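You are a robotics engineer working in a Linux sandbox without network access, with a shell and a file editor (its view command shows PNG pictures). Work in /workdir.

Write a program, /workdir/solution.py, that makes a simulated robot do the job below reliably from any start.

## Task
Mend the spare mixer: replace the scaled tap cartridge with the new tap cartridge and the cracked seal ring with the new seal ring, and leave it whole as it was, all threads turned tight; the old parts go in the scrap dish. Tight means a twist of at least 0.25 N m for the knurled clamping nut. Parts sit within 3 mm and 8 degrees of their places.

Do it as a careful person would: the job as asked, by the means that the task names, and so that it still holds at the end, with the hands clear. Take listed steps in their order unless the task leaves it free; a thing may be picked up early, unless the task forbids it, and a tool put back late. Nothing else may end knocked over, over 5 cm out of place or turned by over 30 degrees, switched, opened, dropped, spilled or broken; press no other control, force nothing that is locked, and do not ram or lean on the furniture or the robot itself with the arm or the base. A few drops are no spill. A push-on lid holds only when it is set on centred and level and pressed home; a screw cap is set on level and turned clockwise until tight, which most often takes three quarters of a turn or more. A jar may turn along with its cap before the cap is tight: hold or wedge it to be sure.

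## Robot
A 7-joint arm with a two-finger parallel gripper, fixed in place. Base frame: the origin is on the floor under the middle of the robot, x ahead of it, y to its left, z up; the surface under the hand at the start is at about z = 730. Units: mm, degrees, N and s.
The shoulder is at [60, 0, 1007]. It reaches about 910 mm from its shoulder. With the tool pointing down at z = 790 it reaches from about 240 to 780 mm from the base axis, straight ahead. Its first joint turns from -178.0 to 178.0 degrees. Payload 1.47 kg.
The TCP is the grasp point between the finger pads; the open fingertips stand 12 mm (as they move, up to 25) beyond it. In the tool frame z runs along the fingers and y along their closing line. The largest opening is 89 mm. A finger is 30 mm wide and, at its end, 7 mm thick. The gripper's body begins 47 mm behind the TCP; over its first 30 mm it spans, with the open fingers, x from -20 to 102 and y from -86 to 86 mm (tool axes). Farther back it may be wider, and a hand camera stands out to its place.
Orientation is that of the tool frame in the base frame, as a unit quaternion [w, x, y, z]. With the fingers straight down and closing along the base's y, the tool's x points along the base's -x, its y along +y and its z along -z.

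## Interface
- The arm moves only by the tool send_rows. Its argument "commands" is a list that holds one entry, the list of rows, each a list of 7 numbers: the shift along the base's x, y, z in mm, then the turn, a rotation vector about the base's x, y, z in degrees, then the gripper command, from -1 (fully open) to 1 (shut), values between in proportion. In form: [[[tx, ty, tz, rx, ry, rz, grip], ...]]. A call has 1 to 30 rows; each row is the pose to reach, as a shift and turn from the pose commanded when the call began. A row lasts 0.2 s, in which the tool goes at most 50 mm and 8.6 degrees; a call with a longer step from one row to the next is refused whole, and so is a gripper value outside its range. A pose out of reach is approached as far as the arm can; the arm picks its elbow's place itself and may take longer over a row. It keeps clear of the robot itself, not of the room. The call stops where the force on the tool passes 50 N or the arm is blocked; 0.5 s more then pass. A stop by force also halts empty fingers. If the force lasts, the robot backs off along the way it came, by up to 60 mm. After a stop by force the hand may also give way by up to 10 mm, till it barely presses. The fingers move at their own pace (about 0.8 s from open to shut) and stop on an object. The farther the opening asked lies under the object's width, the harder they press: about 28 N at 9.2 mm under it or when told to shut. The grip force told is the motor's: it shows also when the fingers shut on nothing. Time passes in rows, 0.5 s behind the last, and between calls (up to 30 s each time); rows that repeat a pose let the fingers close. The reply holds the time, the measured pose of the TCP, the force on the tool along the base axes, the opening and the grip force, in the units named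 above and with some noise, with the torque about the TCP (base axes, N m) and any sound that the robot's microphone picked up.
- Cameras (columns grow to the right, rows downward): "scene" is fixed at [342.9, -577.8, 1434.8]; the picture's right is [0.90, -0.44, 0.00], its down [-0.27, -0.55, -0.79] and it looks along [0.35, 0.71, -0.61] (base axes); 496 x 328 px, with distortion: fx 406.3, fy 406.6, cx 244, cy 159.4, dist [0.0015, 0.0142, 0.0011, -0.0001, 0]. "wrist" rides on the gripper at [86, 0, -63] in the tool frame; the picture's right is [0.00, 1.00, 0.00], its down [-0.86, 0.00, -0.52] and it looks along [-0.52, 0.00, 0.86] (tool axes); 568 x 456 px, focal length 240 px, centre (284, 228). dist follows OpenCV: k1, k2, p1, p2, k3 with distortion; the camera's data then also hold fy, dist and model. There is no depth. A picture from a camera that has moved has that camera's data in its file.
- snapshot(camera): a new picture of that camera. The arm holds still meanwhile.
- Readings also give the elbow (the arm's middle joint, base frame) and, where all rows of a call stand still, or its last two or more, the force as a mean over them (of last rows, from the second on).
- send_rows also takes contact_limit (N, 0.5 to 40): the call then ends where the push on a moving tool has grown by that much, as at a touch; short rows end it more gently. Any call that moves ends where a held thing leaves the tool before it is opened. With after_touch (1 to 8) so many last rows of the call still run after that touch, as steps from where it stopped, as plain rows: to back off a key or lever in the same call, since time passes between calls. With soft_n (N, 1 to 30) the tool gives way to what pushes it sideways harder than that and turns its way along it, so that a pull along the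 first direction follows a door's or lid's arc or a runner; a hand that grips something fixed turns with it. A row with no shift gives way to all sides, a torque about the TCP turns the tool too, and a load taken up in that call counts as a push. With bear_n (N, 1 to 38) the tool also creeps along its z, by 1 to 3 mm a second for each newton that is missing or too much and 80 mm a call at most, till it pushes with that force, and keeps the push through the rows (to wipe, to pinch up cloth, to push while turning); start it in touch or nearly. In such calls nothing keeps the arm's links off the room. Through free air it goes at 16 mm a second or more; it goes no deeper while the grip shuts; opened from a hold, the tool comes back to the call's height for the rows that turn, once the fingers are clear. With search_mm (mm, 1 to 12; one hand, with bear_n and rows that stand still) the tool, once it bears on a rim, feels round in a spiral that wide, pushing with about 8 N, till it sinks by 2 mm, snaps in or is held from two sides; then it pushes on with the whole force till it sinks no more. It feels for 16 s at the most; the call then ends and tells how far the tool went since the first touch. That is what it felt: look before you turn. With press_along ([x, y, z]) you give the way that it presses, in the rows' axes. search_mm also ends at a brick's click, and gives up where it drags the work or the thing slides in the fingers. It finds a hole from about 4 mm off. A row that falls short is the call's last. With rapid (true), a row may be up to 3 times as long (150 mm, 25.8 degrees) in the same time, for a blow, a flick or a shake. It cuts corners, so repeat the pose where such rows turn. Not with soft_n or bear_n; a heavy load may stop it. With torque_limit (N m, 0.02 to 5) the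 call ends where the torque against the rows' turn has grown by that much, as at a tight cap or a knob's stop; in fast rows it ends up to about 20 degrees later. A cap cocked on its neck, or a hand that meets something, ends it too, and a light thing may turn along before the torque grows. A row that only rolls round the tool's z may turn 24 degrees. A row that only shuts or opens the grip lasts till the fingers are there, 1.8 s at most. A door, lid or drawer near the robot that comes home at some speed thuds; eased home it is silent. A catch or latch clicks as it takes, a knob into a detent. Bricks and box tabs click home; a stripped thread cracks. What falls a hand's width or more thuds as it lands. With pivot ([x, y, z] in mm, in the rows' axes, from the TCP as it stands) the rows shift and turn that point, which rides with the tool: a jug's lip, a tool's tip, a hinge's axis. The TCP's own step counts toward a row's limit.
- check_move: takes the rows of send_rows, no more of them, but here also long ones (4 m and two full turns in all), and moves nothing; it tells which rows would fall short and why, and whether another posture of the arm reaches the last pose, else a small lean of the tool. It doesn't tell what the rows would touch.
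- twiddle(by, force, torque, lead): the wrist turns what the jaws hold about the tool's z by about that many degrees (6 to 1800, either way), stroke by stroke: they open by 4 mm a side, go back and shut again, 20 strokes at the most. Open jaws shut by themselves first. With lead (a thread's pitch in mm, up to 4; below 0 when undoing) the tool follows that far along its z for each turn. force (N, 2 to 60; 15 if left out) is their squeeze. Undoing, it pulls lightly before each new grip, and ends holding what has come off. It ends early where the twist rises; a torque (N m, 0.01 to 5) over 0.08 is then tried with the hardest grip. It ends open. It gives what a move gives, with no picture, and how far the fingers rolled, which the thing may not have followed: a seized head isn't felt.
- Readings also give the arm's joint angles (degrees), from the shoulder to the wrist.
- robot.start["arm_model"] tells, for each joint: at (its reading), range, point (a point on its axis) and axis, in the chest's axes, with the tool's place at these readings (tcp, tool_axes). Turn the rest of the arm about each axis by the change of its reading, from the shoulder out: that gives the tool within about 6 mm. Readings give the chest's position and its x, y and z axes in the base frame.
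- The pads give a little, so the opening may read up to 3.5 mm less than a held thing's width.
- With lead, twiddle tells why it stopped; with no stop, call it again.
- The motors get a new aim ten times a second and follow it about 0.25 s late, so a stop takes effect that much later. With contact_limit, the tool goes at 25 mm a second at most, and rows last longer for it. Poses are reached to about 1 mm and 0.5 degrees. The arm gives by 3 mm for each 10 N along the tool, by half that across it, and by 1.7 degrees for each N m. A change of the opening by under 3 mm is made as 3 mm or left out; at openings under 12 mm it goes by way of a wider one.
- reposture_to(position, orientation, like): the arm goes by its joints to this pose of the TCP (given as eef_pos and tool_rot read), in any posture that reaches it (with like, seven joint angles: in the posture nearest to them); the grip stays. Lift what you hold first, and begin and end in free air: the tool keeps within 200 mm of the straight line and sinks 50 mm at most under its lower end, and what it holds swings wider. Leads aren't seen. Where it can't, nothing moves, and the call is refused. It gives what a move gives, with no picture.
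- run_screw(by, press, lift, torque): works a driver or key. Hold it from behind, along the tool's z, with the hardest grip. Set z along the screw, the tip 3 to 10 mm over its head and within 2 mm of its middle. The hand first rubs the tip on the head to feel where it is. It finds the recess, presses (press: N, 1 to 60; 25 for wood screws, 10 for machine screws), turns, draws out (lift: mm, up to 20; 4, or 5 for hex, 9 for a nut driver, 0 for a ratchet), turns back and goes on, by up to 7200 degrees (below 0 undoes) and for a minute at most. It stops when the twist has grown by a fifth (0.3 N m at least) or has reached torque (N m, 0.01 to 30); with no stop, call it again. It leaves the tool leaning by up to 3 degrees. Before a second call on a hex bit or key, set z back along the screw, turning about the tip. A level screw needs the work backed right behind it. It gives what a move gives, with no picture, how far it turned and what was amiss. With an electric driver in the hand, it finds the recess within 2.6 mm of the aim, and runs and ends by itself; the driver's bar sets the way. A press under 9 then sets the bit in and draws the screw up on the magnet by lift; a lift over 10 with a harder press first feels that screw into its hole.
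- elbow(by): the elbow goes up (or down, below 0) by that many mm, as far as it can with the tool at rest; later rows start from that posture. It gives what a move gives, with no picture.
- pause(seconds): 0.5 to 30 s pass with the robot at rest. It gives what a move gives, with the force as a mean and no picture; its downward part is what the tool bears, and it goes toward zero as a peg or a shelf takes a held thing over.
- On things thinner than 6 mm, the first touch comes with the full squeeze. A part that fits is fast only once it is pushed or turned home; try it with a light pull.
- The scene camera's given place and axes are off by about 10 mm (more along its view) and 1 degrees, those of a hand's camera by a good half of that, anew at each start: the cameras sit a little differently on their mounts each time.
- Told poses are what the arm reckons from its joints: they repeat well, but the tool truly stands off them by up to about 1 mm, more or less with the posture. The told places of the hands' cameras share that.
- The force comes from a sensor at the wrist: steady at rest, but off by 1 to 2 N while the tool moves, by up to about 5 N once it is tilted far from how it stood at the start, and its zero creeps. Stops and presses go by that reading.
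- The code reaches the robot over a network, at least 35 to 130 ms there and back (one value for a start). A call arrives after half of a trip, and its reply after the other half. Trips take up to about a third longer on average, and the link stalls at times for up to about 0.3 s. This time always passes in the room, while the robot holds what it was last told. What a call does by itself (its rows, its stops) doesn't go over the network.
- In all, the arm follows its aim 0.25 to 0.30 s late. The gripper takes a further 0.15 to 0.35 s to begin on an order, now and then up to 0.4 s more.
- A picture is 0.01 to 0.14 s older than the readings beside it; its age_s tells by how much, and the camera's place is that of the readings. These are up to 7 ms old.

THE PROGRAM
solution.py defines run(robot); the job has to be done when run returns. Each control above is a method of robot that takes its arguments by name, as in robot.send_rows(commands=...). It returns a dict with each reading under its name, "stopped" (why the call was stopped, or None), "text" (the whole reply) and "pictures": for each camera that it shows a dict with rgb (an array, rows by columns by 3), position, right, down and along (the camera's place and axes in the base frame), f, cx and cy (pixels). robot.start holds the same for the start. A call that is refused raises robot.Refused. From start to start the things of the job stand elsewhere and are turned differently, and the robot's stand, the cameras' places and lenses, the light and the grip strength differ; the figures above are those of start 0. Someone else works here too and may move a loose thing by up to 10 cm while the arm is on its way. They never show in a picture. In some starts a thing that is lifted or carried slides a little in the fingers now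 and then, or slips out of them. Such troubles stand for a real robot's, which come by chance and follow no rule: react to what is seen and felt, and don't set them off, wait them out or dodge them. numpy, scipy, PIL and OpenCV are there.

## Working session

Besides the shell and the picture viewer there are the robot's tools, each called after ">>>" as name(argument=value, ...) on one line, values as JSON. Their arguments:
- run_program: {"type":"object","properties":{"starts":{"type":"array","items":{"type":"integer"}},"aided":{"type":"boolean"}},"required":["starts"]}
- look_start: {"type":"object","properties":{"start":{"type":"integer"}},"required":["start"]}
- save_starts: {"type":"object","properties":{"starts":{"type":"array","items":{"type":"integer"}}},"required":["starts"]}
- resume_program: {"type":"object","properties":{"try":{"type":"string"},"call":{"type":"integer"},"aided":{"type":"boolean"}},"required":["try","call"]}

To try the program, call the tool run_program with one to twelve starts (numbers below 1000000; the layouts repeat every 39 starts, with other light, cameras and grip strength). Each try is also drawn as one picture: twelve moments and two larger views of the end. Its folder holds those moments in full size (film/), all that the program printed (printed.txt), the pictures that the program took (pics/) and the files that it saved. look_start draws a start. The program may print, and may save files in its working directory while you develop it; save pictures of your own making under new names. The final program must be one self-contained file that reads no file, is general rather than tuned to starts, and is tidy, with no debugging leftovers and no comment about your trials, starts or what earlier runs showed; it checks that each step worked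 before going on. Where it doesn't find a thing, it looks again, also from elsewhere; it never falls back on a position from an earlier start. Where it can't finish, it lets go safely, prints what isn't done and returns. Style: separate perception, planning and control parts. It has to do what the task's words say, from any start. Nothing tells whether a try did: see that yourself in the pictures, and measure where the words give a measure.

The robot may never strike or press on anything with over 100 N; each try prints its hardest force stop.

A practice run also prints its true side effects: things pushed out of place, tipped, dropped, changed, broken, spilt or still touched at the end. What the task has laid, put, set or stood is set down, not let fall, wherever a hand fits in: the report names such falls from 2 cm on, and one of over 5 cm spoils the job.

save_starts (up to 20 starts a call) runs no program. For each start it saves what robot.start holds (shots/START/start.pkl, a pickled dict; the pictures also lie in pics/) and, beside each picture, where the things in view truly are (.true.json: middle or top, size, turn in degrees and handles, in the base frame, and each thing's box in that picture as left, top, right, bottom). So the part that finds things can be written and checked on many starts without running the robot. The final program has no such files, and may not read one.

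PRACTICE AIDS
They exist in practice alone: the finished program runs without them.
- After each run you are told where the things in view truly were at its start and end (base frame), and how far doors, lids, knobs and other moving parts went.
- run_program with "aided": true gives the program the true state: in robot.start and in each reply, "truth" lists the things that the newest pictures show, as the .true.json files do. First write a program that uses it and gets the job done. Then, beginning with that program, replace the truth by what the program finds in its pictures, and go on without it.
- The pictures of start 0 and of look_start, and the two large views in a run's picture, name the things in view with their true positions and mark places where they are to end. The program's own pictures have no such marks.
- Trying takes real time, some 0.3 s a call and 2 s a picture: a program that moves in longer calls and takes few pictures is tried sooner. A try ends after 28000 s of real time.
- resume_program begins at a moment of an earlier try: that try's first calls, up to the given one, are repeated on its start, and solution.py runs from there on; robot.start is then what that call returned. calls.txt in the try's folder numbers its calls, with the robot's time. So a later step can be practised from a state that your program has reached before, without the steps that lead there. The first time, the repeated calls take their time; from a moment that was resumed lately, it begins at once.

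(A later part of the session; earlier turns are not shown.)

```bash
cd /workdir && ls && wc -l src/* && cat dev/build.sh dev/sum.sh && dev/sum.sh 035
```

```text
__pycache__
dev
pics
runs
shots
solution.py
src
start0
tmp
   18 src/0_head.py
  227 src/1_geometry.py
  244 src/2_shapes.py
  389 src/3_perception.py
  368 src/4_planning.py
  102 src/5_control.py
  271 src/6_skills.py
  259 src/7_job.py
 1878 total
#!/bin/sh
cd /workdir
cat src/[0-8]_*.py > solution.py
[ "$1" = final ] || cat dev/debug.py >> solution.py
python3 -m py_compile solution.py
#!/bin/sh
# sum.sh RUN : short account of each try
for d in /workdir/runs/$1_*; do echo "== $(basename $d)"; grep -E "TROUBLE|BADEST|CRASH|Error|Stopped|mended|cpu |left the tool|thud|SLID|force on the tool passed|blocked|Refused|crack" $d/trace.txt | grep -v "cracked\b.*\(grasp\|find_hooked\|level_ring\)" | grep -vE "^ *[0-9]+ +(grasp|find_hooked|level_ring|take) " | awk '/fit cracked|locate cracked/ && !/BADEST/ {next} {print}' | cut -c1-${2:-190} | head -${3:-25}; done
== 035_start0
 100    ring on cracked ring [98, 100] 0.42 [667.8  58.4 852.8] yaw -0 tilt 32 | err [-0.2  0.4 -1.2] truth yaw -90 tilt 30
 119    ring on cracked ring [117, 119] 0.46 [ 704.7 -198.6  764.8] yaw -120 tilt 33 | err [-0.3  0.4  0.8] truth yaw 150 tilt 35
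 135    ring on cracked ring [133, 135] 0.43 [ 706.2 -196.2  738. ] yaw -0 tilt 0 | err [0.2 0.8 0. ] truth yaw 150 tilt 0
 260  cpu 46 s, mem 236 MB
== 035_start10
  13    locate scrap dish [7, 9, 11, 13] 0.48 [ 680.4 -128.4  743.8] yaw 92 tilt 0 | err [1.4 3.6 0. ] truth yaw -88 tilt 0 BADEST 2.1s
  72     * send_rows {} [714.6 109.  918.7] F [-0.2 -0.3  0.2] w 32.8 j7 -137 stopped in row 6: the held thing left the tool
  72   TROUBLE Lost the part slipped out of the fingers at [714.6 109.  918.7] w 32.8
  97    locate clamping nut [95, 97] 0.27 [630.2  15.1 741.5] yaw -0 tilt 0 | err [ -84.8  -92.9 -115.5] truth yaw -89 tilt 0 BADEST 0.2s
 110    ring on cracked ring [108, 110] 0.25 [716.6 111.4 836. ] yaw -0 tilt 0 | err [ -6.4   3.4 -28. ] truth yaw -91 tilt 1 BADEST
 110   TROUBLE Trouble the cracked ring is not to be seen on the cartridge at [710.9 106.7 940. ] w 62.4
 122    ring on cracked ring [120, 122] 0.24 [718.  108.4 852.8] yaw -0 tilt 33 | err [-1.   1.4 -1.2] truth yaw -90 tilt 31
 124    ring on cracked ring [120, 122, 124] 0.23 [717.6 109.9 852.8] yaw -15 tilt 33 | err [-1.4  2.9 -1.2] truth yaw -90 tilt 31 BADEST
 126    ring on cracked ring [120, 122, 124, 126] 0.23 [715.8 108.9 836. ] yaw -0 tilt 0 | err [ -3.2   1.9 -18. ] truth yaw -90 tilt 31 BADEST
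 126   TROUBLE Trouble the cracked ring is not to be seen on the cartridge at [716.3 104.8 940.5] w 62.4
 139    ring on cracked ring [137, 139] 0.28 [713.4 109.  836. ] yaw -0 tilt 0 | err [  1.4   2.  -15. ] truth yaw -93 tilt 2 BADEST
 139   TROUBLE Trouble the cracked ring is not to be seen on the cartridge at [711.1 106.2 941.1] w 61.6
 151    ring on cracked ring [149, 151] 0.23 [715.9 108.2 852.8] yaw 0 tilt 33 | err [-3.1 -0.8 -1.2] truth yaw -94 tilt 30 BADEST
 153    ring on cracked ring [149, 151, 153] 0.23 [715.4 109.5 836. ] yaw -0 tilt 0 | err [ -3.6   0.5 -18. ] truth yaw -94 tilt 30 BADEST
 155    ring on cracked ring [149, 151, 153, 155] 0.24 [715.7 109.7 836. ] yaw -0 tilt 0 | err [ -3.3   0.7 -18. ] truth yaw -94 tilt 30 BADEST
 155   TROUBLE Trouble the cracked ring is not to be seen on the cartridge at [716.1 105.1 939.9] w 61.6
 167    ring on cracked ring [165, 167] 0.28 [715.2 111.1 852.8] yaw -15 tilt 33 | err [-1.8  3.1 -9.2] truth yaw -96 tilt 29 BADEST
 171    TROUBLE Trouble the fingers did not get hold of the scaled cartridge at [714.  109.6 928.8] w 25.5
 173    TROUBLE Trouble the fingers did not get hold of the scaled cartridge at [714.3 109.1 929.2] w 25.5
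 173  cpu 37 s, mem 239 MB
== 035_start3
  13   TROUBLE Trouble the mixer does not look as it should at [ 370.4 -602.9  959.6] w 88.8
  29    locate scrap dish [21, 23, 25, 29] 0.35 [ 529.9 -218.   743.7] yaw 117 tilt 0 | err [ 8.9 -0.   0. ] truth yaw -65 tilt 0 BADEST 2.1s
  33    locate new cartridge [31, 33] 0.30 [677.  -90.8 764. ] yaw 34 tilt 0 | err [ 4.   6.2 -0. ] truth yaw 35 tilt 0 BADEST 0.9s
  33    locate new ring [21, 23, 25, 29] 0.37 [747.  205.6 734. ] yaw -0 tilt 0 | err [ 8.  -0.4  0. ] truth yaw 57 tilt 0 BADEST 0.7s
  48    locate handle [48] 0.44 [431.7  12.9 743. ] yaw -180 tilt 0 | err [-0.3  6.9 -0. ] truth yaw -180 tilt 0 BADEST 0.3s
  56    hold kept 0.08 [546.3 155.4 830.2] yaw -150 tilt 0 | err [6.3 3.4 0.2] truth yaw -60 tilt 0 BADEST
  62    locate dome cover [62] 0.35/0.36 [535.8 155.6 750.5] yaw -150 tilt 0 | err [-5.2  3.6  0.5] truth yaw -60 tilt 0 BADEST 0.2s
 106    locate clamping nut [106] 0.62 [617.1 260.  741.5] yaw -150 tilt 0 | err [-5.9  4.  -0.5] truth yaw 43 tilt 0 BADEST 0.1s
 119    ring on cracked ring [117, 119] 0.18 [621.1   8.3 852.8] yaw -165 tilt 33 | err [ 2.1  1.3 -1.2] truth yaw -88 tilt 31
 121    ring on cracked ring [117, 119, 121] 0.17 [616.9  11.8 863.2] yaw 150 tilt 3 | err [-2.1  4.8  9.2] truth yaw -88 tilt 31 BADEST
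 123    ring on cracked ring [117, 119, 121, 123] 0.15 [616.5  10.7 863.2] yaw 120 tilt 3 | err [-2.5  3.7  9.2] truth yaw -88 tilt 31 BADEST
 123   TROUBLE Trouble the cracked ring is not to be seen on the cartridge at [630.8   6.5 924.2] w 62.3
 135    ring on cracked ring [133, 135] 0.20 [620.7   7.9 852.8] yaw -165 tilt 33 | err [ 2.7 -0.1 -1.2] truth yaw -85 tilt 28
 137    ring on cracked ring [133, 135, 137] 0.16 [616.7  11.8 863.1] yaw 150 tilt 3 | err [-1.3  3.8  9.1] truth yaw -85 tilt 28 BADEST
 139    ring on cracked ring [133, 135, 137, 139] 0.15 [614.    9.9 858.8] yaw 150 tilt 18 | err [-4.   1.9  4.8] truth yaw -85 tilt 28 BADEST
 139   TROUBLE Trouble the cracked ring is not to be seen on the cartridge at [630.3   6.4 924.4] w 62.1
 151    ring on cracked ring [149, 151] 0.16 [619.8   7.4 852.8] yaw -165 tilt 33 | err [-1.2  3.4 -8.2] truth yaw -103 tilt 42 BADEST
 153    ring on cracked ring [149, 151, 153] 0.18 [614.2  11.7 863.2] yaw 135 tilt 3 | err [-6.8  7.7  2.2] truth yaw -103 tilt 42 BADEST
 155    ring on cracked ring [149, 151, 153, 155] 0.16 [613.9  11.3 863.2] yaw 135 tilt 3 | err [-7.1  7.3  2.2] truth yaw -103 tilt 42 BADEST
 155   TROUBLE Trouble the cracked ring is not to be seen on the cartridge at [631.1   6.2 924.7] w 62.1
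 167    ring on cracked ring [165, 167] 0.16 [619.9   6.7 852.8] yaw -165 tilt 33 | err [ -4.1  -1.3 -20.2] truth yaw -100 tilt 53 BADEST
 169    ring on cracked ring [165, 167, 169] 0.16 [613.6  11.9 863.2] yaw 135 tilt 3 | err [-10.4   3.9  -9.8] truth yaw -100 tilt 53 BADEST
 171    ring on cracked ring [165, 167, 169, 171] 0.15 [613.4  11.8 863.2] yaw 150 tilt 3 | err [-10.6   3.8  -9.8] truth yaw -100 tilt 53 BADEST
 171   TROUBLE Trouble the cracked ring is not to be seen on the cartridge at [630.4   6.4 924.1] w 62.3
 176     * send_rows {} [629.7   6.4 886.2] F [0.4 1.2 0.2] w 25.5 j7 -0 stopped in row 4: the held thing left the tool
== 035_start5
  25    locate scrap dish [23, 25] 0.29 [ 698.1 -238.   743.7] yaw 88 tilt 0 | err [-3.9 61.   0. ] truth yaw -83 tilt None BADEST 0.6s
  86    hold SLID [-0.5 -0.   2.2] 0.41 [614.9 -66.8 819.8] yaw 120 tilt 2 | err [-0.1  0.2 -1.2] truth yaw 61 tilt 0
 105    ring on cracked ring [103, 105] 0.39 [719.2  57.9 852.9] yaw -15 tilt 32 | err [ 0.2  0.9 -1.1] truth yaw -95 tilt 31
 125    ring on cracked ring [123, 125] 0.40 [ 701.2 -300.3  764.7] yaw -135 tilt 33 | err [ 0.2 -0.3  0.7] truth yaw 126 tilt 34
 139    ring on cracked ring [137, 139] 0.44 [ 702.4 -299.9  737.9] yaw 0 tilt 0 | err [ 0.4  0.1 -0.1] truth yaw 127 tilt 0
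 160   TROUBLE Trouble the new cartridge does not go in at [715.   58.2 917.3] w 34.6
 170   TROUBLE Trouble the new cartridge does not go in at [717.3  59.2 917.6] w 34.6
 179   TROUBLE Trouble the new cartridge does not go in at [715.   61.5 909.4] w 34.3
 189   TROUBLE Trouble the new cartridge does not go in at [716.8  59.7 917.5] w 34.3
 198   TROUBLE Trouble the new cartridge does not go in at [711.7  59.3 911. ] w 34.3
 208   TROUBLE Trouble the new cartridge does not go in at [713.3  61.5 911.4] w 34.3
 208  cpu 45 s, mem 252 MB
== 035_start6
 102    ring on cracked ring [100, 102] 0.39 [ 441.1 -503.4  852.9] yaw -60 tilt 33 | err [-0.9  0.6 -1.1] truth yaw -143 tilt 31
 120    ring on cracked ring [118, 120] 0.48 [ 246.5 -635.9  764.8] yaw -180 tilt 33 | err [0.5 0.1 0.8] truth yaw 98 tilt 36
 135    ring on cracked ring [133, 135] 0.48 [ 249.  -635.8  738. ] yaw -0 tilt 0 | err [-0.   0.2 -0. ] truth yaw 100 tilt 0
 150   TROUBLE Trouble the hand can't get at the new ring at [ 439.8 -499.6  926.2] w 53.5
 150   TROUBLE Trouble the hand can't get at the new ring at [ 439.8 -499.6  926.2] w 53.5
 150   TROUBLE Trouble the hand can't get at the new ring at [ 439.8 -499.6  926.2] w 53.5
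 150   TROUBLE Trouble the hand can't get at the new ring at [ 439.8 -499.6  926.2] w 53.5
 150   TROUBLE Trouble the hand can't get at the new ring at [ 439.8 -499.6  926.2] w 53.5
 150   TROUBLE Trouble the hand can't get at the new ring at [ 439.8 -499.6  926.2] w 53.5
 150  cpu 37 s, mem 234 MB
== 035_start7
  35       * send_rows {} [589.7 257.7 900.2] F [ 0.  -0.3 -0.2] w 1.9 j7 5 heard: thud | stopped in row 10: the held thing left the tool
  35     TROUBLE Lost the part slipped out of the fingers at [589.7 257.7 900.2] w 1.9
  75    hold SLID [-0.2  0.1  6.2] 0.43 [464.4 233.2 815.2] yaw -150 tilt 1 | err [-0.6  0.2 -0.8] truth yaw 52 tilt 1
  94    ring on cracked ring [92, 94] 0.39 [668.4 108.6 852.8] yaw 15 tilt 33 | err [-0.6  0.6 -1.2] truth yaw -88 tilt 31
 112    ring on cracked ring [110, 112] 0.43 [ 665.6 -148.4  764.7] yaw -150 tilt 33 | err [0.6 0.6 0.7] truth yaw 119 tilt 35
 126    ring on cracked ring [124, 126] 0.40 [ 667.2 -147.8  764.7] yaw -150 tilt 33 | err [0.2 0.2 0.7] truth yaw 119 tilt 33
 139    ring on cracked ring [137, 139] 0.39 [ 667.3 -147.3  764.7] yaw -150 tilt 33 | err [0.3 0.7 0.7] truth yaw 120 tilt 33
 202       * send_rows {} [465.1 233.5 864.1] F [-0.4  0.   0.1] w 0.0 j7 -2 stopped in row 5: the held thing left the tool
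 202     TROUBLE Lost the part slipped out of the fingers at [465.1 233.5 864.1] w 0.0
 279  cpu 48 s, mem 235 MB
== 035_start8
 104    ring on cracked ring [102, 104] 0.35 [618.1 107.  852.8] yaw 1 tilt 33 | err [-0.9  0.  -1.2] truth yaw -91 tilt 32
 122    ring on cracked ring [120, 122] 0.32 [ 544.9 -174.4  764.7] yaw 0 tilt 33 | err [-1.1 -0.4  0.7] truth yaw -96 tilt 35
 136    ring on cracked ring [134, 136] 0.31 [ 542.6 -173.6  764.8] yaw 60 tilt 33 | err [-0.4  1.4 -0.2] truth yaw -93 tilt 23
 141     TROUBLE Trouble the fingers did not get hold of the cracked ring at [ 548.7 -162.8  808. ] w 61.6
 145    ring on cracked ring [143, 145] 0.29 [ 543.9 -177.1  764.8] yaw -60 tilt 33 | err [-1.1  0.9 -1.2] truth yaw -99 tilt 25
 158    ring on cracked ring [156, 158] 0.27 [ 544.  -172.7  764.8] yaw 60 tilt 33 | err [0.  2.3 3.8] truth yaw -104 tilt 25 BADEST
 172    ring on cracked ring [170, 172] 0.38 [ 543.5 -173.8  737.9] yaw 0 tilt 0 | err [-0.5  0.2 -0.1] truth yaw -106 tilt 0
 226    ring on new ring [224, 226] 0.27 [617.  110.7 852.8] yaw 45 tilt 33 | err [-1.   2.7 -1.2] truth yaw 89 tilt 30 BADEST
 232      * send_rows {} [620.5 114.8 874.4] F [0.7 1.2 0.9] w 37.2 j7 -26 stopped in row 1: the held thing left the tool
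 232    TROUBLE Lost the part slipped out of the fingers at [620.5 114.8 874.4] w 37.2
 280    locate new ring [277, 280] 0.33 [613.8 356.9 734. ] yaw -0 tilt 0 | err [  53.8 -128.1 -152. ] truth yaw 114 tilt 24 BADEST 0.5s
 280   TROUBLE Trouble the hand can't get at the new ring at [554.5 487.5 907.1] w 35.2
 280   TROUBLE Trouble the hand can't get at the new ring at [554.5 487.5 907.1] w 35.2
 280   TROUBLE Trouble the hand can't get at the new ring at [554.5 487.5 907.1] w 35.2
 280   TROUBLE Trouble the hand can't get at the new ring at [554.5 487.5 907.1] w 35.2
 280   TROUBLE Trouble the hand can't get at the new ring at [554.5 487.5 907.1] w 35.2
 280  cpu 63 s, mem 231 MB
== 035_start9
 102    ring on cracked ring [100, 102] 0.41 [668.2 156.7 852.8] yaw -30 tilt 32 | err [-0.8  0.7 -1.2] truth yaw -99 tilt 31
 120    ring on cracked ring [118, 120] 0.50 [631.1 -86.2 764.8] yaw -90 tilt 33 | err [ 0.1 -0.2  0.8] truth yaw -179 tilt 36
 134    ring on cracked ring [132, 134] 0.48 [632.1 -84.  738. ] yaw 0 tilt 0 | err [ 0.1  0.  -0. ] truth yaw -175 tilt 0
 167    TROUBLE Trouble the new cartridge's rib does not show at [539.1 419.2 833. ] w 53.5
 177    hold SLID [4.3 0.  4.6] 0.41 [664.3 157.9 892.9] yaw -92 tilt 6 | err [ 0.3 -0.1 -2.1] truth yaw -93 tilt 0
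 202    ring on new ring [200, 202] 0.35 [665.8 154.2 852.8] yaw -75 tilt 33 | err [-0.2  0.2 -4.2] truth yaw 8 tilt 30 BADEST
 281       * send_rows {} [514.6 157.3 869.1] F [-0.2  0.1  0.6] w 32.9 j7 -10 stopped in row 5: the held thing left the tool
 281     TROUBLE Lost the part slipped out of the fingers at [514.6 157.3 869.1] w 32.9
 301  cpu 53 s, mem 239 MB
```

```bash
cd /workdir && cat src/0_head.py src/1_geometry.py src/2_shapes.py
```

```text
"""Mend a mixer tap: strip it, renew its cartridge and seal ring, and put it together again.

The parts of this file: geometry, the things, perception, planning, control, the skills that join
those three, and the job.  Units are mm, degrees, N and N m.  A pose is a 4 x 4 matrix in the
robot's base frame.
"""
import copy
import itertools
from collections import namedtuple

import cv2
import numpy as np
from scipy.spatial import ConvexHull
from scipy.spatial.transform import Rotation


class Trouble(Exception):
    """A step did not work out."""


# =====================================================================================
# Geometry
# =====================================================================================

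UP = np.array([0.0, 0.0, 1.0])


def wrap(angle):
    return (angle + 180.0) % 360.0 - 180.0


def unit(vector):
    vector = np.asarray(vector, float)
    return vector / np.maximum(np.linalg.norm(vector, axis=-1, keepdims=True), 1e-9)


def heading(vector):
    return float(np.degrees(np.arctan2(vector[1], vector[0])))


def level(angle):
    """The level unit vector with this heading."""
    return np.array([np.cos(np.radians(angle)), np.sin(np.radians(angle)), 0.0])


def shift(x, y=0.0, z=0.0):
    pose = np.eye(4)
    pose[:3, 3] = x if np.ndim(x) else (x, y, z)
    return pose


def turn(x, y=0.0, z=0.0):
    """The pose that turns by this rotation vector."""
    pose = np.eye(4)
    pose[:3, :3] = cv2.Rodrigues(np.radians(np.array(x if np.ndim(x) else (x, y, z), float)))[0]
    return pose


def upright(x, y, z, yaw=0.0):
    return shift(x, y, z) @ turn(0, 0, yaw)


def inverse(pose):
    result = np.eye(4)
    result[:3, :3] = pose[:3, :3].T
    result[:3, 3] = -pose[:3, :3].T @ pose[:3, 3]
    return result


def apply(pose, points):
    return np.asarray(points, float) @ pose[:3, :3].T + pose[:3, 3]


def turn_between(start, end):
    """The rotation vector, in base axes, that turns one pose into the other."""
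    return Rotation.from_matrix(end[:3, :3] @ start[:3, :3].T).as_rotvec(degrees=True)


def turned_about(pose, point, vector):
    return shift(point) @ turn(vector) @ shift(-np.asarray(point)) @ pose


def tilt_of(pose):
    return float(np.degrees(np.arccos(np.clip(pose[2, 2], -1.0, 1.0))))


def apart(one, other):
    return float(np.linalg.norm(one[:3, 3] - other[:3, 3]))


class Lathe:
    """A solid of revolution about its z axis, from a closed outline of (radius, z) corners."""

    CELL = 0.25

    def __init__(self, outline, rims=(), flanks=(), pose=None):
        """Rims and flanks list the corners and sides of the outline that show as edges."""
        self.outline = np.array(outline, float)
        self.rims, self.flanks = rims, flanks
        self.pose = np.eye(4) if pose is None else pose
        self.radius = self.outline[:, 0].max()
        self.low, self.high = self.outline[:, 1].min(), self.outline[:, 1].max()
        both = np.vstack([self.outline, self.outline[::-1] * (-1, 1)]) - (0, self.low)
        cells = np.round(both / self.CELL).astype(np.int32) + 4
        solid = np.zeros((cells[:, 1].max() + 5, cells[:, 0].max() + 5), np.uint8)
        count = len(self.outline)
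        cv2.fillPoly(solid, [cells[:count]], 1)
        cv2.fillPoly(solid, [cells[count:]], 1)
        self.solid = cv2.erode(solid, np.ones((5, 5), np.uint8)) > 0

    def edges(self, eye, step):
        points, tangents = [np.empty((0, 3))], [np.empty((0, 3))]
        for radius, z in self.outline[list(self.rims)]:
            angle = np.linspace(0, 2 * np.pi, max(12, int(2 * np.pi * radius / step)), False)
            cos, sin = np.cos(angle), np.sin(angle)
            points.append(np.c_[radius * cos, radius * sin, 0 * cos + z])
            tangents.append(np.c_[-sin, cos, 0 * cos])
        for index in self.flanks:
            (r0, z0), (r1, z1) = self.outline[index], self.outline[index + 1]
            grazing = (r0 + (r1 - r0) / (z1 - z0) * (eye[2] - z0)) / max(np.hypot(*eye[:2]), 1e-6)
            if abs(grazing) < 0.98:
                for side in (-1, 1):
                    out = level(heading(eye) + side * np.degrees(np.arccos(grazing)))
                    line = sample_line(out * r0 + UP * z0, out * r1 + UP * z1, step)
                    points.append(line[0])
                    tangents.append(line[1])
        return np.vstack(points), np.vstack(tangents)

    def hides(self, points, eye):
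        reach = np.array([self.radius, self.radius])
        near, far = crossing(points, eye, np.r_[-reach, self.low], np.r_[reach, self.high])
        hidden = far > near
        share = near[hidden, None] + (far - near)[hidden, None] * np.linspace(0.01, 0.99, 36)
        spots = points[hidden, None] + (eye - points[hidden])[:, None] * share[..., None]
        column = np.round(np.hypot(spots[..., 0], spots[..., 1]) / self.CELL).astype(int) + 4
        row = np.round((spots[..., 2] - self.low) / self.CELL).astype(int) + 4
        hidden[hidden] = self.solid[row, np.minimum(column, self.solid.shape[1] - 1)].any(axis=1)
        return hidden

    def distance(self, points):
        """The distance to the cylinder that holds the solid, below zero inside."""
        side = np.hypot(points[:, 0], points[:, 1]) - self.radius
        end = np.maximum(self.low - points[:, 2], points[:, 2] - self.high)
        return np.hypot(side.clip(0), end.clip(0)) + np.maximum(side, end).clip(None, 0)

    def skin(self, step):
        """Points all over the cylinder that holds the solid."""
        angle = np.linspace(0, 2 * np.pi, int(2 * np.pi * self.radius / step) + 4, False)
        return np.array([(self.radius * np.cos(a), self.radius * np.sin(a), z)
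                         for z in spread_over(self.low, self.high, step) for a in angle])


class Block:
    """A box between two corners; of its edges, those of the named kinds show."""

    def __init__(self, low, high, shown=("top", "sides", "foot"), pose=None):
        self.low, self.high = np.minimum(low, high) * 1.0, np.maximum(low, high) * 1.0
        self.shown = shown
        self.pose = np.eye(4) if pose is None else pose

    def edges(self, eye, step):
        (x0, y0, z0), (x1, y1, z1) = self.low, self.high
        corners = [(x0, y0), (x1, y0), (x1, y1), (x0, y1), (x0, y0)]
        lines = [(np.empty((0, 3)), np.empty((0, 3)))]
        for one, other in zip(corners, corners[1:]):
            ends = {"top": ((*one, z1), (*other, z1)), "foot": ((*one, z0), (*other, z0)),
                    "sides": ((*one, z0), (*one, z1))}
            lines += [sample_line(*ends[kind], step) for kind in self.shown]
        return np.vstack([line[0] for line in lines]), np.vstack([line[1] for line in lines])

    def hides(self, points, eye):
        near, far = crossing(points, eye, self.low + 0.3, self.high - 0.3)
        return far > near

    def distance(self, points):
        outside = np.maximum(self.low - points, points - self.high)
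        return np.linalg.norm(outside.clip(0), axis=1) + outside.max(axis=1).clip(None, 0)

    def skin(self, step):
        axes = [spread_over(low, high, step) for low, high in zip(self.low, self.high)]
        points = np.stack(np.meshgrid(*axes), axis=-1).reshape(-1, 3)
        return points[((points == self.low) | (points == self.high)).any(axis=1)]


def spread_over(low, high, step):
    return np.linspace(low, high, int(np.ceil((high - low) / step)) + 1)


def placed(shape, pose):
    solids = [copy.copy(solid) for solid in shape]
    for solid in solids:
        solid.pose = pose @ solid.pose
    return solids


def circles(*outline):
    """Points round the z axis at each radius and height."""
    return np.array([radius * level(angle) + UP * z for radius, z in outline for angle in range(0, 360, 20)])


def lattice(xs, ys, zs):
    return np.array(list(itertools.product(xs, ys, zs)), float)


def skin_of(shape, step):
    return np.vstack([apply(solid.pose, solid.skin(step)) for solid in shape])


def sample_line(start, end, step):
    """Evenly spread points of a line, and its direction at each."""
    start, end = np.array(start, float), np.array(end, float)
    count = int(round(np.linalg.norm(end - start) / step))
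    share = (np.arange(count) + 0.5) / max(count, 1)
    return start + share[:, None] * (end - start), np.tile(unit(end - start), (count, 1))


def crossing(points, eye, low, high):
    """Where the sight lines from the points (0) to the eye (1) enter and leave a box."""
    ray = eye - points
    ray = np.where(np.abs(ray) < 1e-9, 1e-9, ray)
    one, other = (low - points) / ray, (high - points) / ray
    return (np.maximum(np.minimum(one, other).max(axis=1), 0.0),
            np.minimum(np.maximum(one, other).min(axis=1), 1.0))


def hidden_by(things, points, eye):
    """Which points the eye can't see behind the things, each a shape with its pose."""
    hidden = np.zeros(len(points), bool)
    for shape, pose in things:
        for solid in shape:
            back = inverse(pose @ solid.pose)
            hidden[~hidden] = solid.hides(apply(back, points[~hidden]), apply(back, eye))
    return hidden


def visible_edges(shape, pose, eye, step, others=()):
    """Points on a shape's edges that the eye sees, and their directions, in the shape's frame."""
    points, tangents = [], []
    for solid in shape:
        spots, along = solid.edges(apply(inverse(pose @ solid.pose), eye), step)
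        points.append(apply(solid.pose, spots))
        tangents.append(along @ solid.pose[:3, :3].T)
    points, tangents = np.vstack(points), np.vstack(tangents)
    seen = ~hidden_by([(shape, pose), *others], apply(pose, points), eye)
    return points[seen], tangents[seen]


# =====================================================================================
# The things: a part's frame lies in the middle of its underside, x towards the spout
# =====================================================================================

TABLE = 730.0
DISH_FLOOR = 4.0
NECK_TOP = 118.0
SHOULDER = 38.0
THREAD_PITCH = 1.5
CARD_LEAN = 25.0


def rod(radius, length, pose, **edges):
    return Lathe([(0, 0), (radius, 0), (radius, length), (0, length)], pose=pose, **edges)


def mixer_shape():
    solids = [Block((-47.5, -40, 35), (47.5, 40, 38.6), ("top",)),
              rod(26.2, 7, shift(0, 0, 39), rims=(2,)),
              rod(22, 56, shift(0, 0, 46)),
              Lathe([(0, 102), (20, 102), (20, NECK_TOP), (18, NECK_TOP), (18, 103), (0, 103)], (3,)),
              rod(10.5, 146, shift(12, 0, 70.5) @ turn(0, 77, 0), flanks=(1,)),
              rod(13, 44, shift(167, 0, 69))]
    for side in (-1, 1):
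        solids += [Block((44 * side, -40, 0), (47.5 * side, 40, 38.6), ("sides", "foot")),
                   Block((47.5 * side, -12.2, 0), (70 * side, 12.2, 1.8), ("top",))]
    return solids


def handle_shape():
    dots = [rod(2.7, 1, shift(4, side, 25), rims=(2,)) for side in (-6, 6)]
    return [Lathe([(0, 0), (21.9, 0), (21.9, 19), (21, 24.6), (12, 25.5), (0, 25.5)], (1, 3), (1,)),
            Block((20, -7.8, 14), (100, 7.8, 20.3), ("top",)), *dots]


def dome_shape():
    return [Lathe([(24, 0), (26.6, 0), (26.6, 24), (25, 32), (21.5, 38), (15, 41), (13.4, 41),
                   (13.4, 38), (24, 28)], (1, 6), (1, 2))]


def nut_shape():
    return [Lathe([(20, 0), (23.4, 0), (23.3, 23), (12.6, 23), (12.6, 19), (20, 19)], (1, 2, 3), (1,))]


def cartridge_shape():
    """Body, neck, square stem, and last the rib that keys it."""
    return [rod(17.3, SHOULDER, np.eye(4), rims=(1, 2), flanks=(1,)),
            rod(12, 12, shift(0, 0, SHOULDER), rims=(1, 2), flanks=(1,)),
            Block((-4.5, -4.5, 50), (4.5, 4.5, 68), ("top", "sides")),
            Block((-2.7, -19.3, 19), (2.7, -17, SHOULDER))]


def ring_shape():
    return [Lathe([(20.4, 0), (23.6, 0), (23.6, 8), (20.4, 8)], (0, 1, 2, 3), (1,))]


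def dish_shape():
    solids = [Block((-80, -60, 0), (80, 60, DISH_FLOOR), ())]
    for side in (-1, 1):
        solids += [Block((-80, 57.5 * side, 0), (80, 60 * side, 27.5), ("top",)),
                   Block((77.5 * side, -60, 0), (80 * side, 60, 27.5), ("top",))]
    return solids


def card_shape():
    """The instruction card: its frame lies in the middle of its lower edge, x towards its back."""
    lean = turn(0, CARD_LEAN, 0)
    return [Block((0, -210, 0), (0.7, 210, 297), pose=lean), Block((0.7, -205, 30), (60, 205, 290), (), lean)]


def fingertip(opening):
    """How far the fingertips stand beyond the TCP."""
    return float(np.interp(opening, (0, 20, 35, 45, 55, 70, 89), (24.2, 25.1, 24.4, 23.5, 21.9, 18.7, 12)))


def finger_shape(opening):
    half, tip = opening / 2, fingertip(opening)
    return [Block((-15, side * half, tip - near), (15, side * (half + thickness), tip - far))
            for side in (-1, 1) for thickness, near, far in ((7, 0, 11), (14, 11, tip + 47))]


def palm_shape(opening):
    """The hand behind its fingers: body, side plate, wrist, and the knuckles at this opening."""
    knuckle, depth = 53 + 0.4 * opening, -42 - 0.33 * opening
    return [Block((-25, -54, -47), (32, 54, -85)), Block((-37, -53, -85), (38, 53, -190)),
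            Block((-58, -40, -85), (-33, 40, -123)), rod(42, 100, shift(0, 0, -290)),
            *(Block((-8, side * inner, depth + low), (8, side * outer, depth - 12))
              for side in (-1, 1)
              for inner, outer, low in ((opening / 2, knuckle - 18, 28), (45, knuckle, 8)))]


def blind_shape(opening):
    """What hides the scene from the hand's camera, with some to spare round the knuckles."""
    depth = -42 - 0.33 * opening
    return finger_shape(opening) + [Block((-12, side * opening / 2, depth + 38), (12, side * 130, depth - 12))
                                    for side in (-1, 1)] + palm_shape(opening)[:1]


def camera_shape():
    return [Block((76, -16, -66), (112, 16, -103)), Block((38, -6, -90), (80, 6, -130))]


# How the fingers take a part: the opening in the hold and on the way in, the height over its
# underside of upright fingertips and of a slanting pinch, the hand's turns about its axis, the
# slants in which it can be fitted and those in which it can be moved at all, how far beside its
# axis the hand is, and how near the fingers come to the floor.
SLANTS = (30, -30, 45, -45)
Grip = namedtuple("Grip", "width opening tips pinch spins fitting moving aside floor",
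                  defaults=((0,), (0, 15, -15, *SLANTS), 0.0, 2.0))
ALL_ROUND = tuple(range(0, 360, 15))


def within(span):
    """The hand's turns that bring the closing line so near to the part's y axis."""
    return tuple(spin for spin in ALL_ROUND if abs(wrap(2 * spin)) <= 2 * span)


HANDLE_GRIP = Grip(44, 64, 3, 12, within(30))
DOME_GRIP = Grip(52.6, 72, 5.5, 16, ALL_ROUND)
NUT_GRIP = Grip(47, 64, 4.5, 12, ALL_ROUND)
BODY_GRIP = Grip(34.7, 54, 29, 24, tuple(spin + 90 for spin in within(45)))
STEM_GRIP = Grip(9.4, 26, 52, 59, within(0) + tuple(spin + 90 for spin in within(0)))
ROUND_GRIP = Grip(47.4, 62, 1.5, 4, ALL_ROUND)
# An empty ring gives way, so it is taken by its wall.  A whole finger would wedge in its bore:
# the hand slants and dips only a corner in.
WALL_GRIP = Grip(5.6, 22, 0, 3, ALL_ROUND, (18, -18), (18, -18, *SLANTS), 20.7, 0.5)


class Thing:
    """Something on the table, with the pose that it is believed to have (None if unknown)."""

    def __init__(self, name, shape, colour="plain", face=(), grips=(), seat=None, yaws=(0,)):
        """The face is a set of points that show the colour, the seat its height in the mixer, and
        the yaws are the turns in which it looks different."""
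        self.name, self.shape, self.colour, self.face = name, shape, colour, face
        self.grips, self.seat, self.yaws = grips, seat, yaws
        self.skin = skin_of(shape, 8)
        self.centre = (self.skin.min(axis=0) + self.skin.max(axis=0)) / 2
        self.radius = float(np.linalg.norm(self.skin - self.centre, axis=1).max())
        self.round = all(isinstance(solid, Lathe) for solid in shape)
        self.pose = self.last_place = None

    @property
    def middle(self):
        return apply(self.pose, self.centre)

    @property
    def points(self):
        return apply(self.pose, self.skin)


def gaps(points, things, limit):
    """Each point's distance to the nearest of the things, up to a limit."""
    gap = np.full(len(points), float(limit))
    for thing in things:
        near = np.flatnonzero(((points - thing.middle) ** 2).sum(axis=1) < (thing.radius + limit) ** 2)
        for solid in thing.shape if len(near) else ():
            local = apply(inverse(thing.pose @ solid.pose), points[near])
            gap[near] = np.minimum(gap[near], solid.distance(local))
    return gap


class World:
    """All that is known of the table and of what is on it."""

    def __init__(self):
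        turns, square = tuple(range(0, 360, 10)), tuple(range(-30, 46, 15))
        stand = lattice((-40, -32, 32, 40), (-32, -16, 0, 16, 32), (38.6,))
        paper = apply(turn(0, CARD_LEAN, 0), lattice((0,), range(-195, 196, 30), (15, 50, 90)))
        tray = lattice(range(-66, 67, 22), range(-45, 46, 18), (DISH_FLOOR,))
        rubber = circles((22, 0), (23.6, 4), (22, 8))
        self.mixer = Thing("mixer", mixer_shape(), "blue", stand)
        self.card = Thing("card", card_shape(), "grey", paper)
        self.dish = Thing("scrap dish", dish_shape(), "red", tray, yaws=turns[:18])
        self.handle = Thing("handle", handle_shape(), "grey", circles((10, 25.5), (18, 25)), [HANDLE_GRIP], 146, turns)
        self.dome = Thing("dome cover", dome_shape(), "grey", circles((16, 40.6), (20, 38.7)), [DOME_GRIP], 104)
        self.nut = Thing("clamping nut", nut_shape(), "brass", circles((23.4, 12), (18, 23)), [NUT_GRIP], 111)
        self.old_ring = Thing("cracked ring", ring_shape(), grips=[WALL_GRIP], seat=102)
        self.new_ring = Thing("new ring", ring_shape(), "dark", rubber, [WALL_GRIP], 102)
        self.old_cartridge = Thing("scaled cartridge", cartridge_shape(), grips=[BODY_GRIP, STEM_GRIP], seat=92, yaws=square)
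        self.new_cartridge = Thing("new cartridge", cartridge_shape(), "blue",
                                   circles((17.3, 30), (15, SHOULDER)), [BODY_GRIP, STEM_GRIP], 92, square)
        self.things = list(vars(self).values())
        outer = [solid for part in (self.dome, self.handle) for solid in placed(part.shape, shift(0, 0, part.seat))]
        self.whole = Thing("whole mixer", mixer_shape() + outer, "blue", stand, yaws=turns)
        self.rim = None

    def assembled_at(self, pose):
        self.mixer.pose = pose
        for part in (self.handle, self.dome, self.nut, self.old_ring, self.old_cartridge):
            part.pose = self.seat(part)

    def place(self, thing, pose):
        """Note where a thing is; what is in the dish goes with it."""
        if thing is self.dish and thing.pose is not None:
            pose = pose @ turn(0, 0, 180) if pose[:3, 0] @ thing.pose[:3, 0] < 0 else pose
            for part in filter(self.in_dish, self.known(thing)):
                self.place(part, pose @ inverse(thing.pose) @ part.pose)
        thing.pose, thing.last_place = pose, apply(pose, thing.centre)

    def known(self, *left_out):
        return [thing for thing in self.things if thing.pose is not None and thing not in left_out]

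    def around(self, *left_out):
        """The shapes and poses of the other things."""
        return [(thing.shape, thing.pose) for thing in self.known(*left_out)]

    def seat(self, part):
        return self.mixer.pose @ shift(0, 0, part.seat)

    def on_mixer(self, thing):
        local = apply(inverse(self.mixer.pose), thing.middle)
        return thing is self.mixer or (np.hypot(*local[:2]) < 45 and local[2] > 90)

    def stack(self):
        """The mixer and the parts that are on it."""
        return [thing for thing in self.known() if self.on_mixer(thing)]

    def loose(self):
        return [thing for thing in self.known(self.card) if not self.on_mixer(thing)]

    def in_dish(self, thing):
        return self.within_dish(thing.middle) > 3 and thing.middle[2] < TABLE + 60

    def within_dish(self, points):
        """How far inside the dish's walls the points are, seen from above."""
        if self.dish.pose is None:
            return np.full(np.shape(points)[:-1], -np.inf)
        return ((77.5, 57.5) - np.abs(apply(inverse(self.dish.pose), points)[..., :2])).min(axis=-1)

    def has_room(self, thing, pose):
        """Whether a loose thing can lie like this: on the table, and not inside another."""
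        others = [other for other in self.known(thing) if not (thing is self.dish and self.in_dish(other))]
        return (self.within_table(apply(pose, thing.centre)) > 0
                and gaps(apply(pose, thing.skin), others, 1).min() > -5)

    def floor_at(self, point):
        return TABLE + DISH_FLOOR * float(self.within_dish(point) > 0)

    def within_table(self, points):
        """How far inside the table's rim the points are, seen from above."""
        return -(points[..., :2] @ self.rim[:, :2].T + self.rim[:, 2]).max(axis=-1)
```

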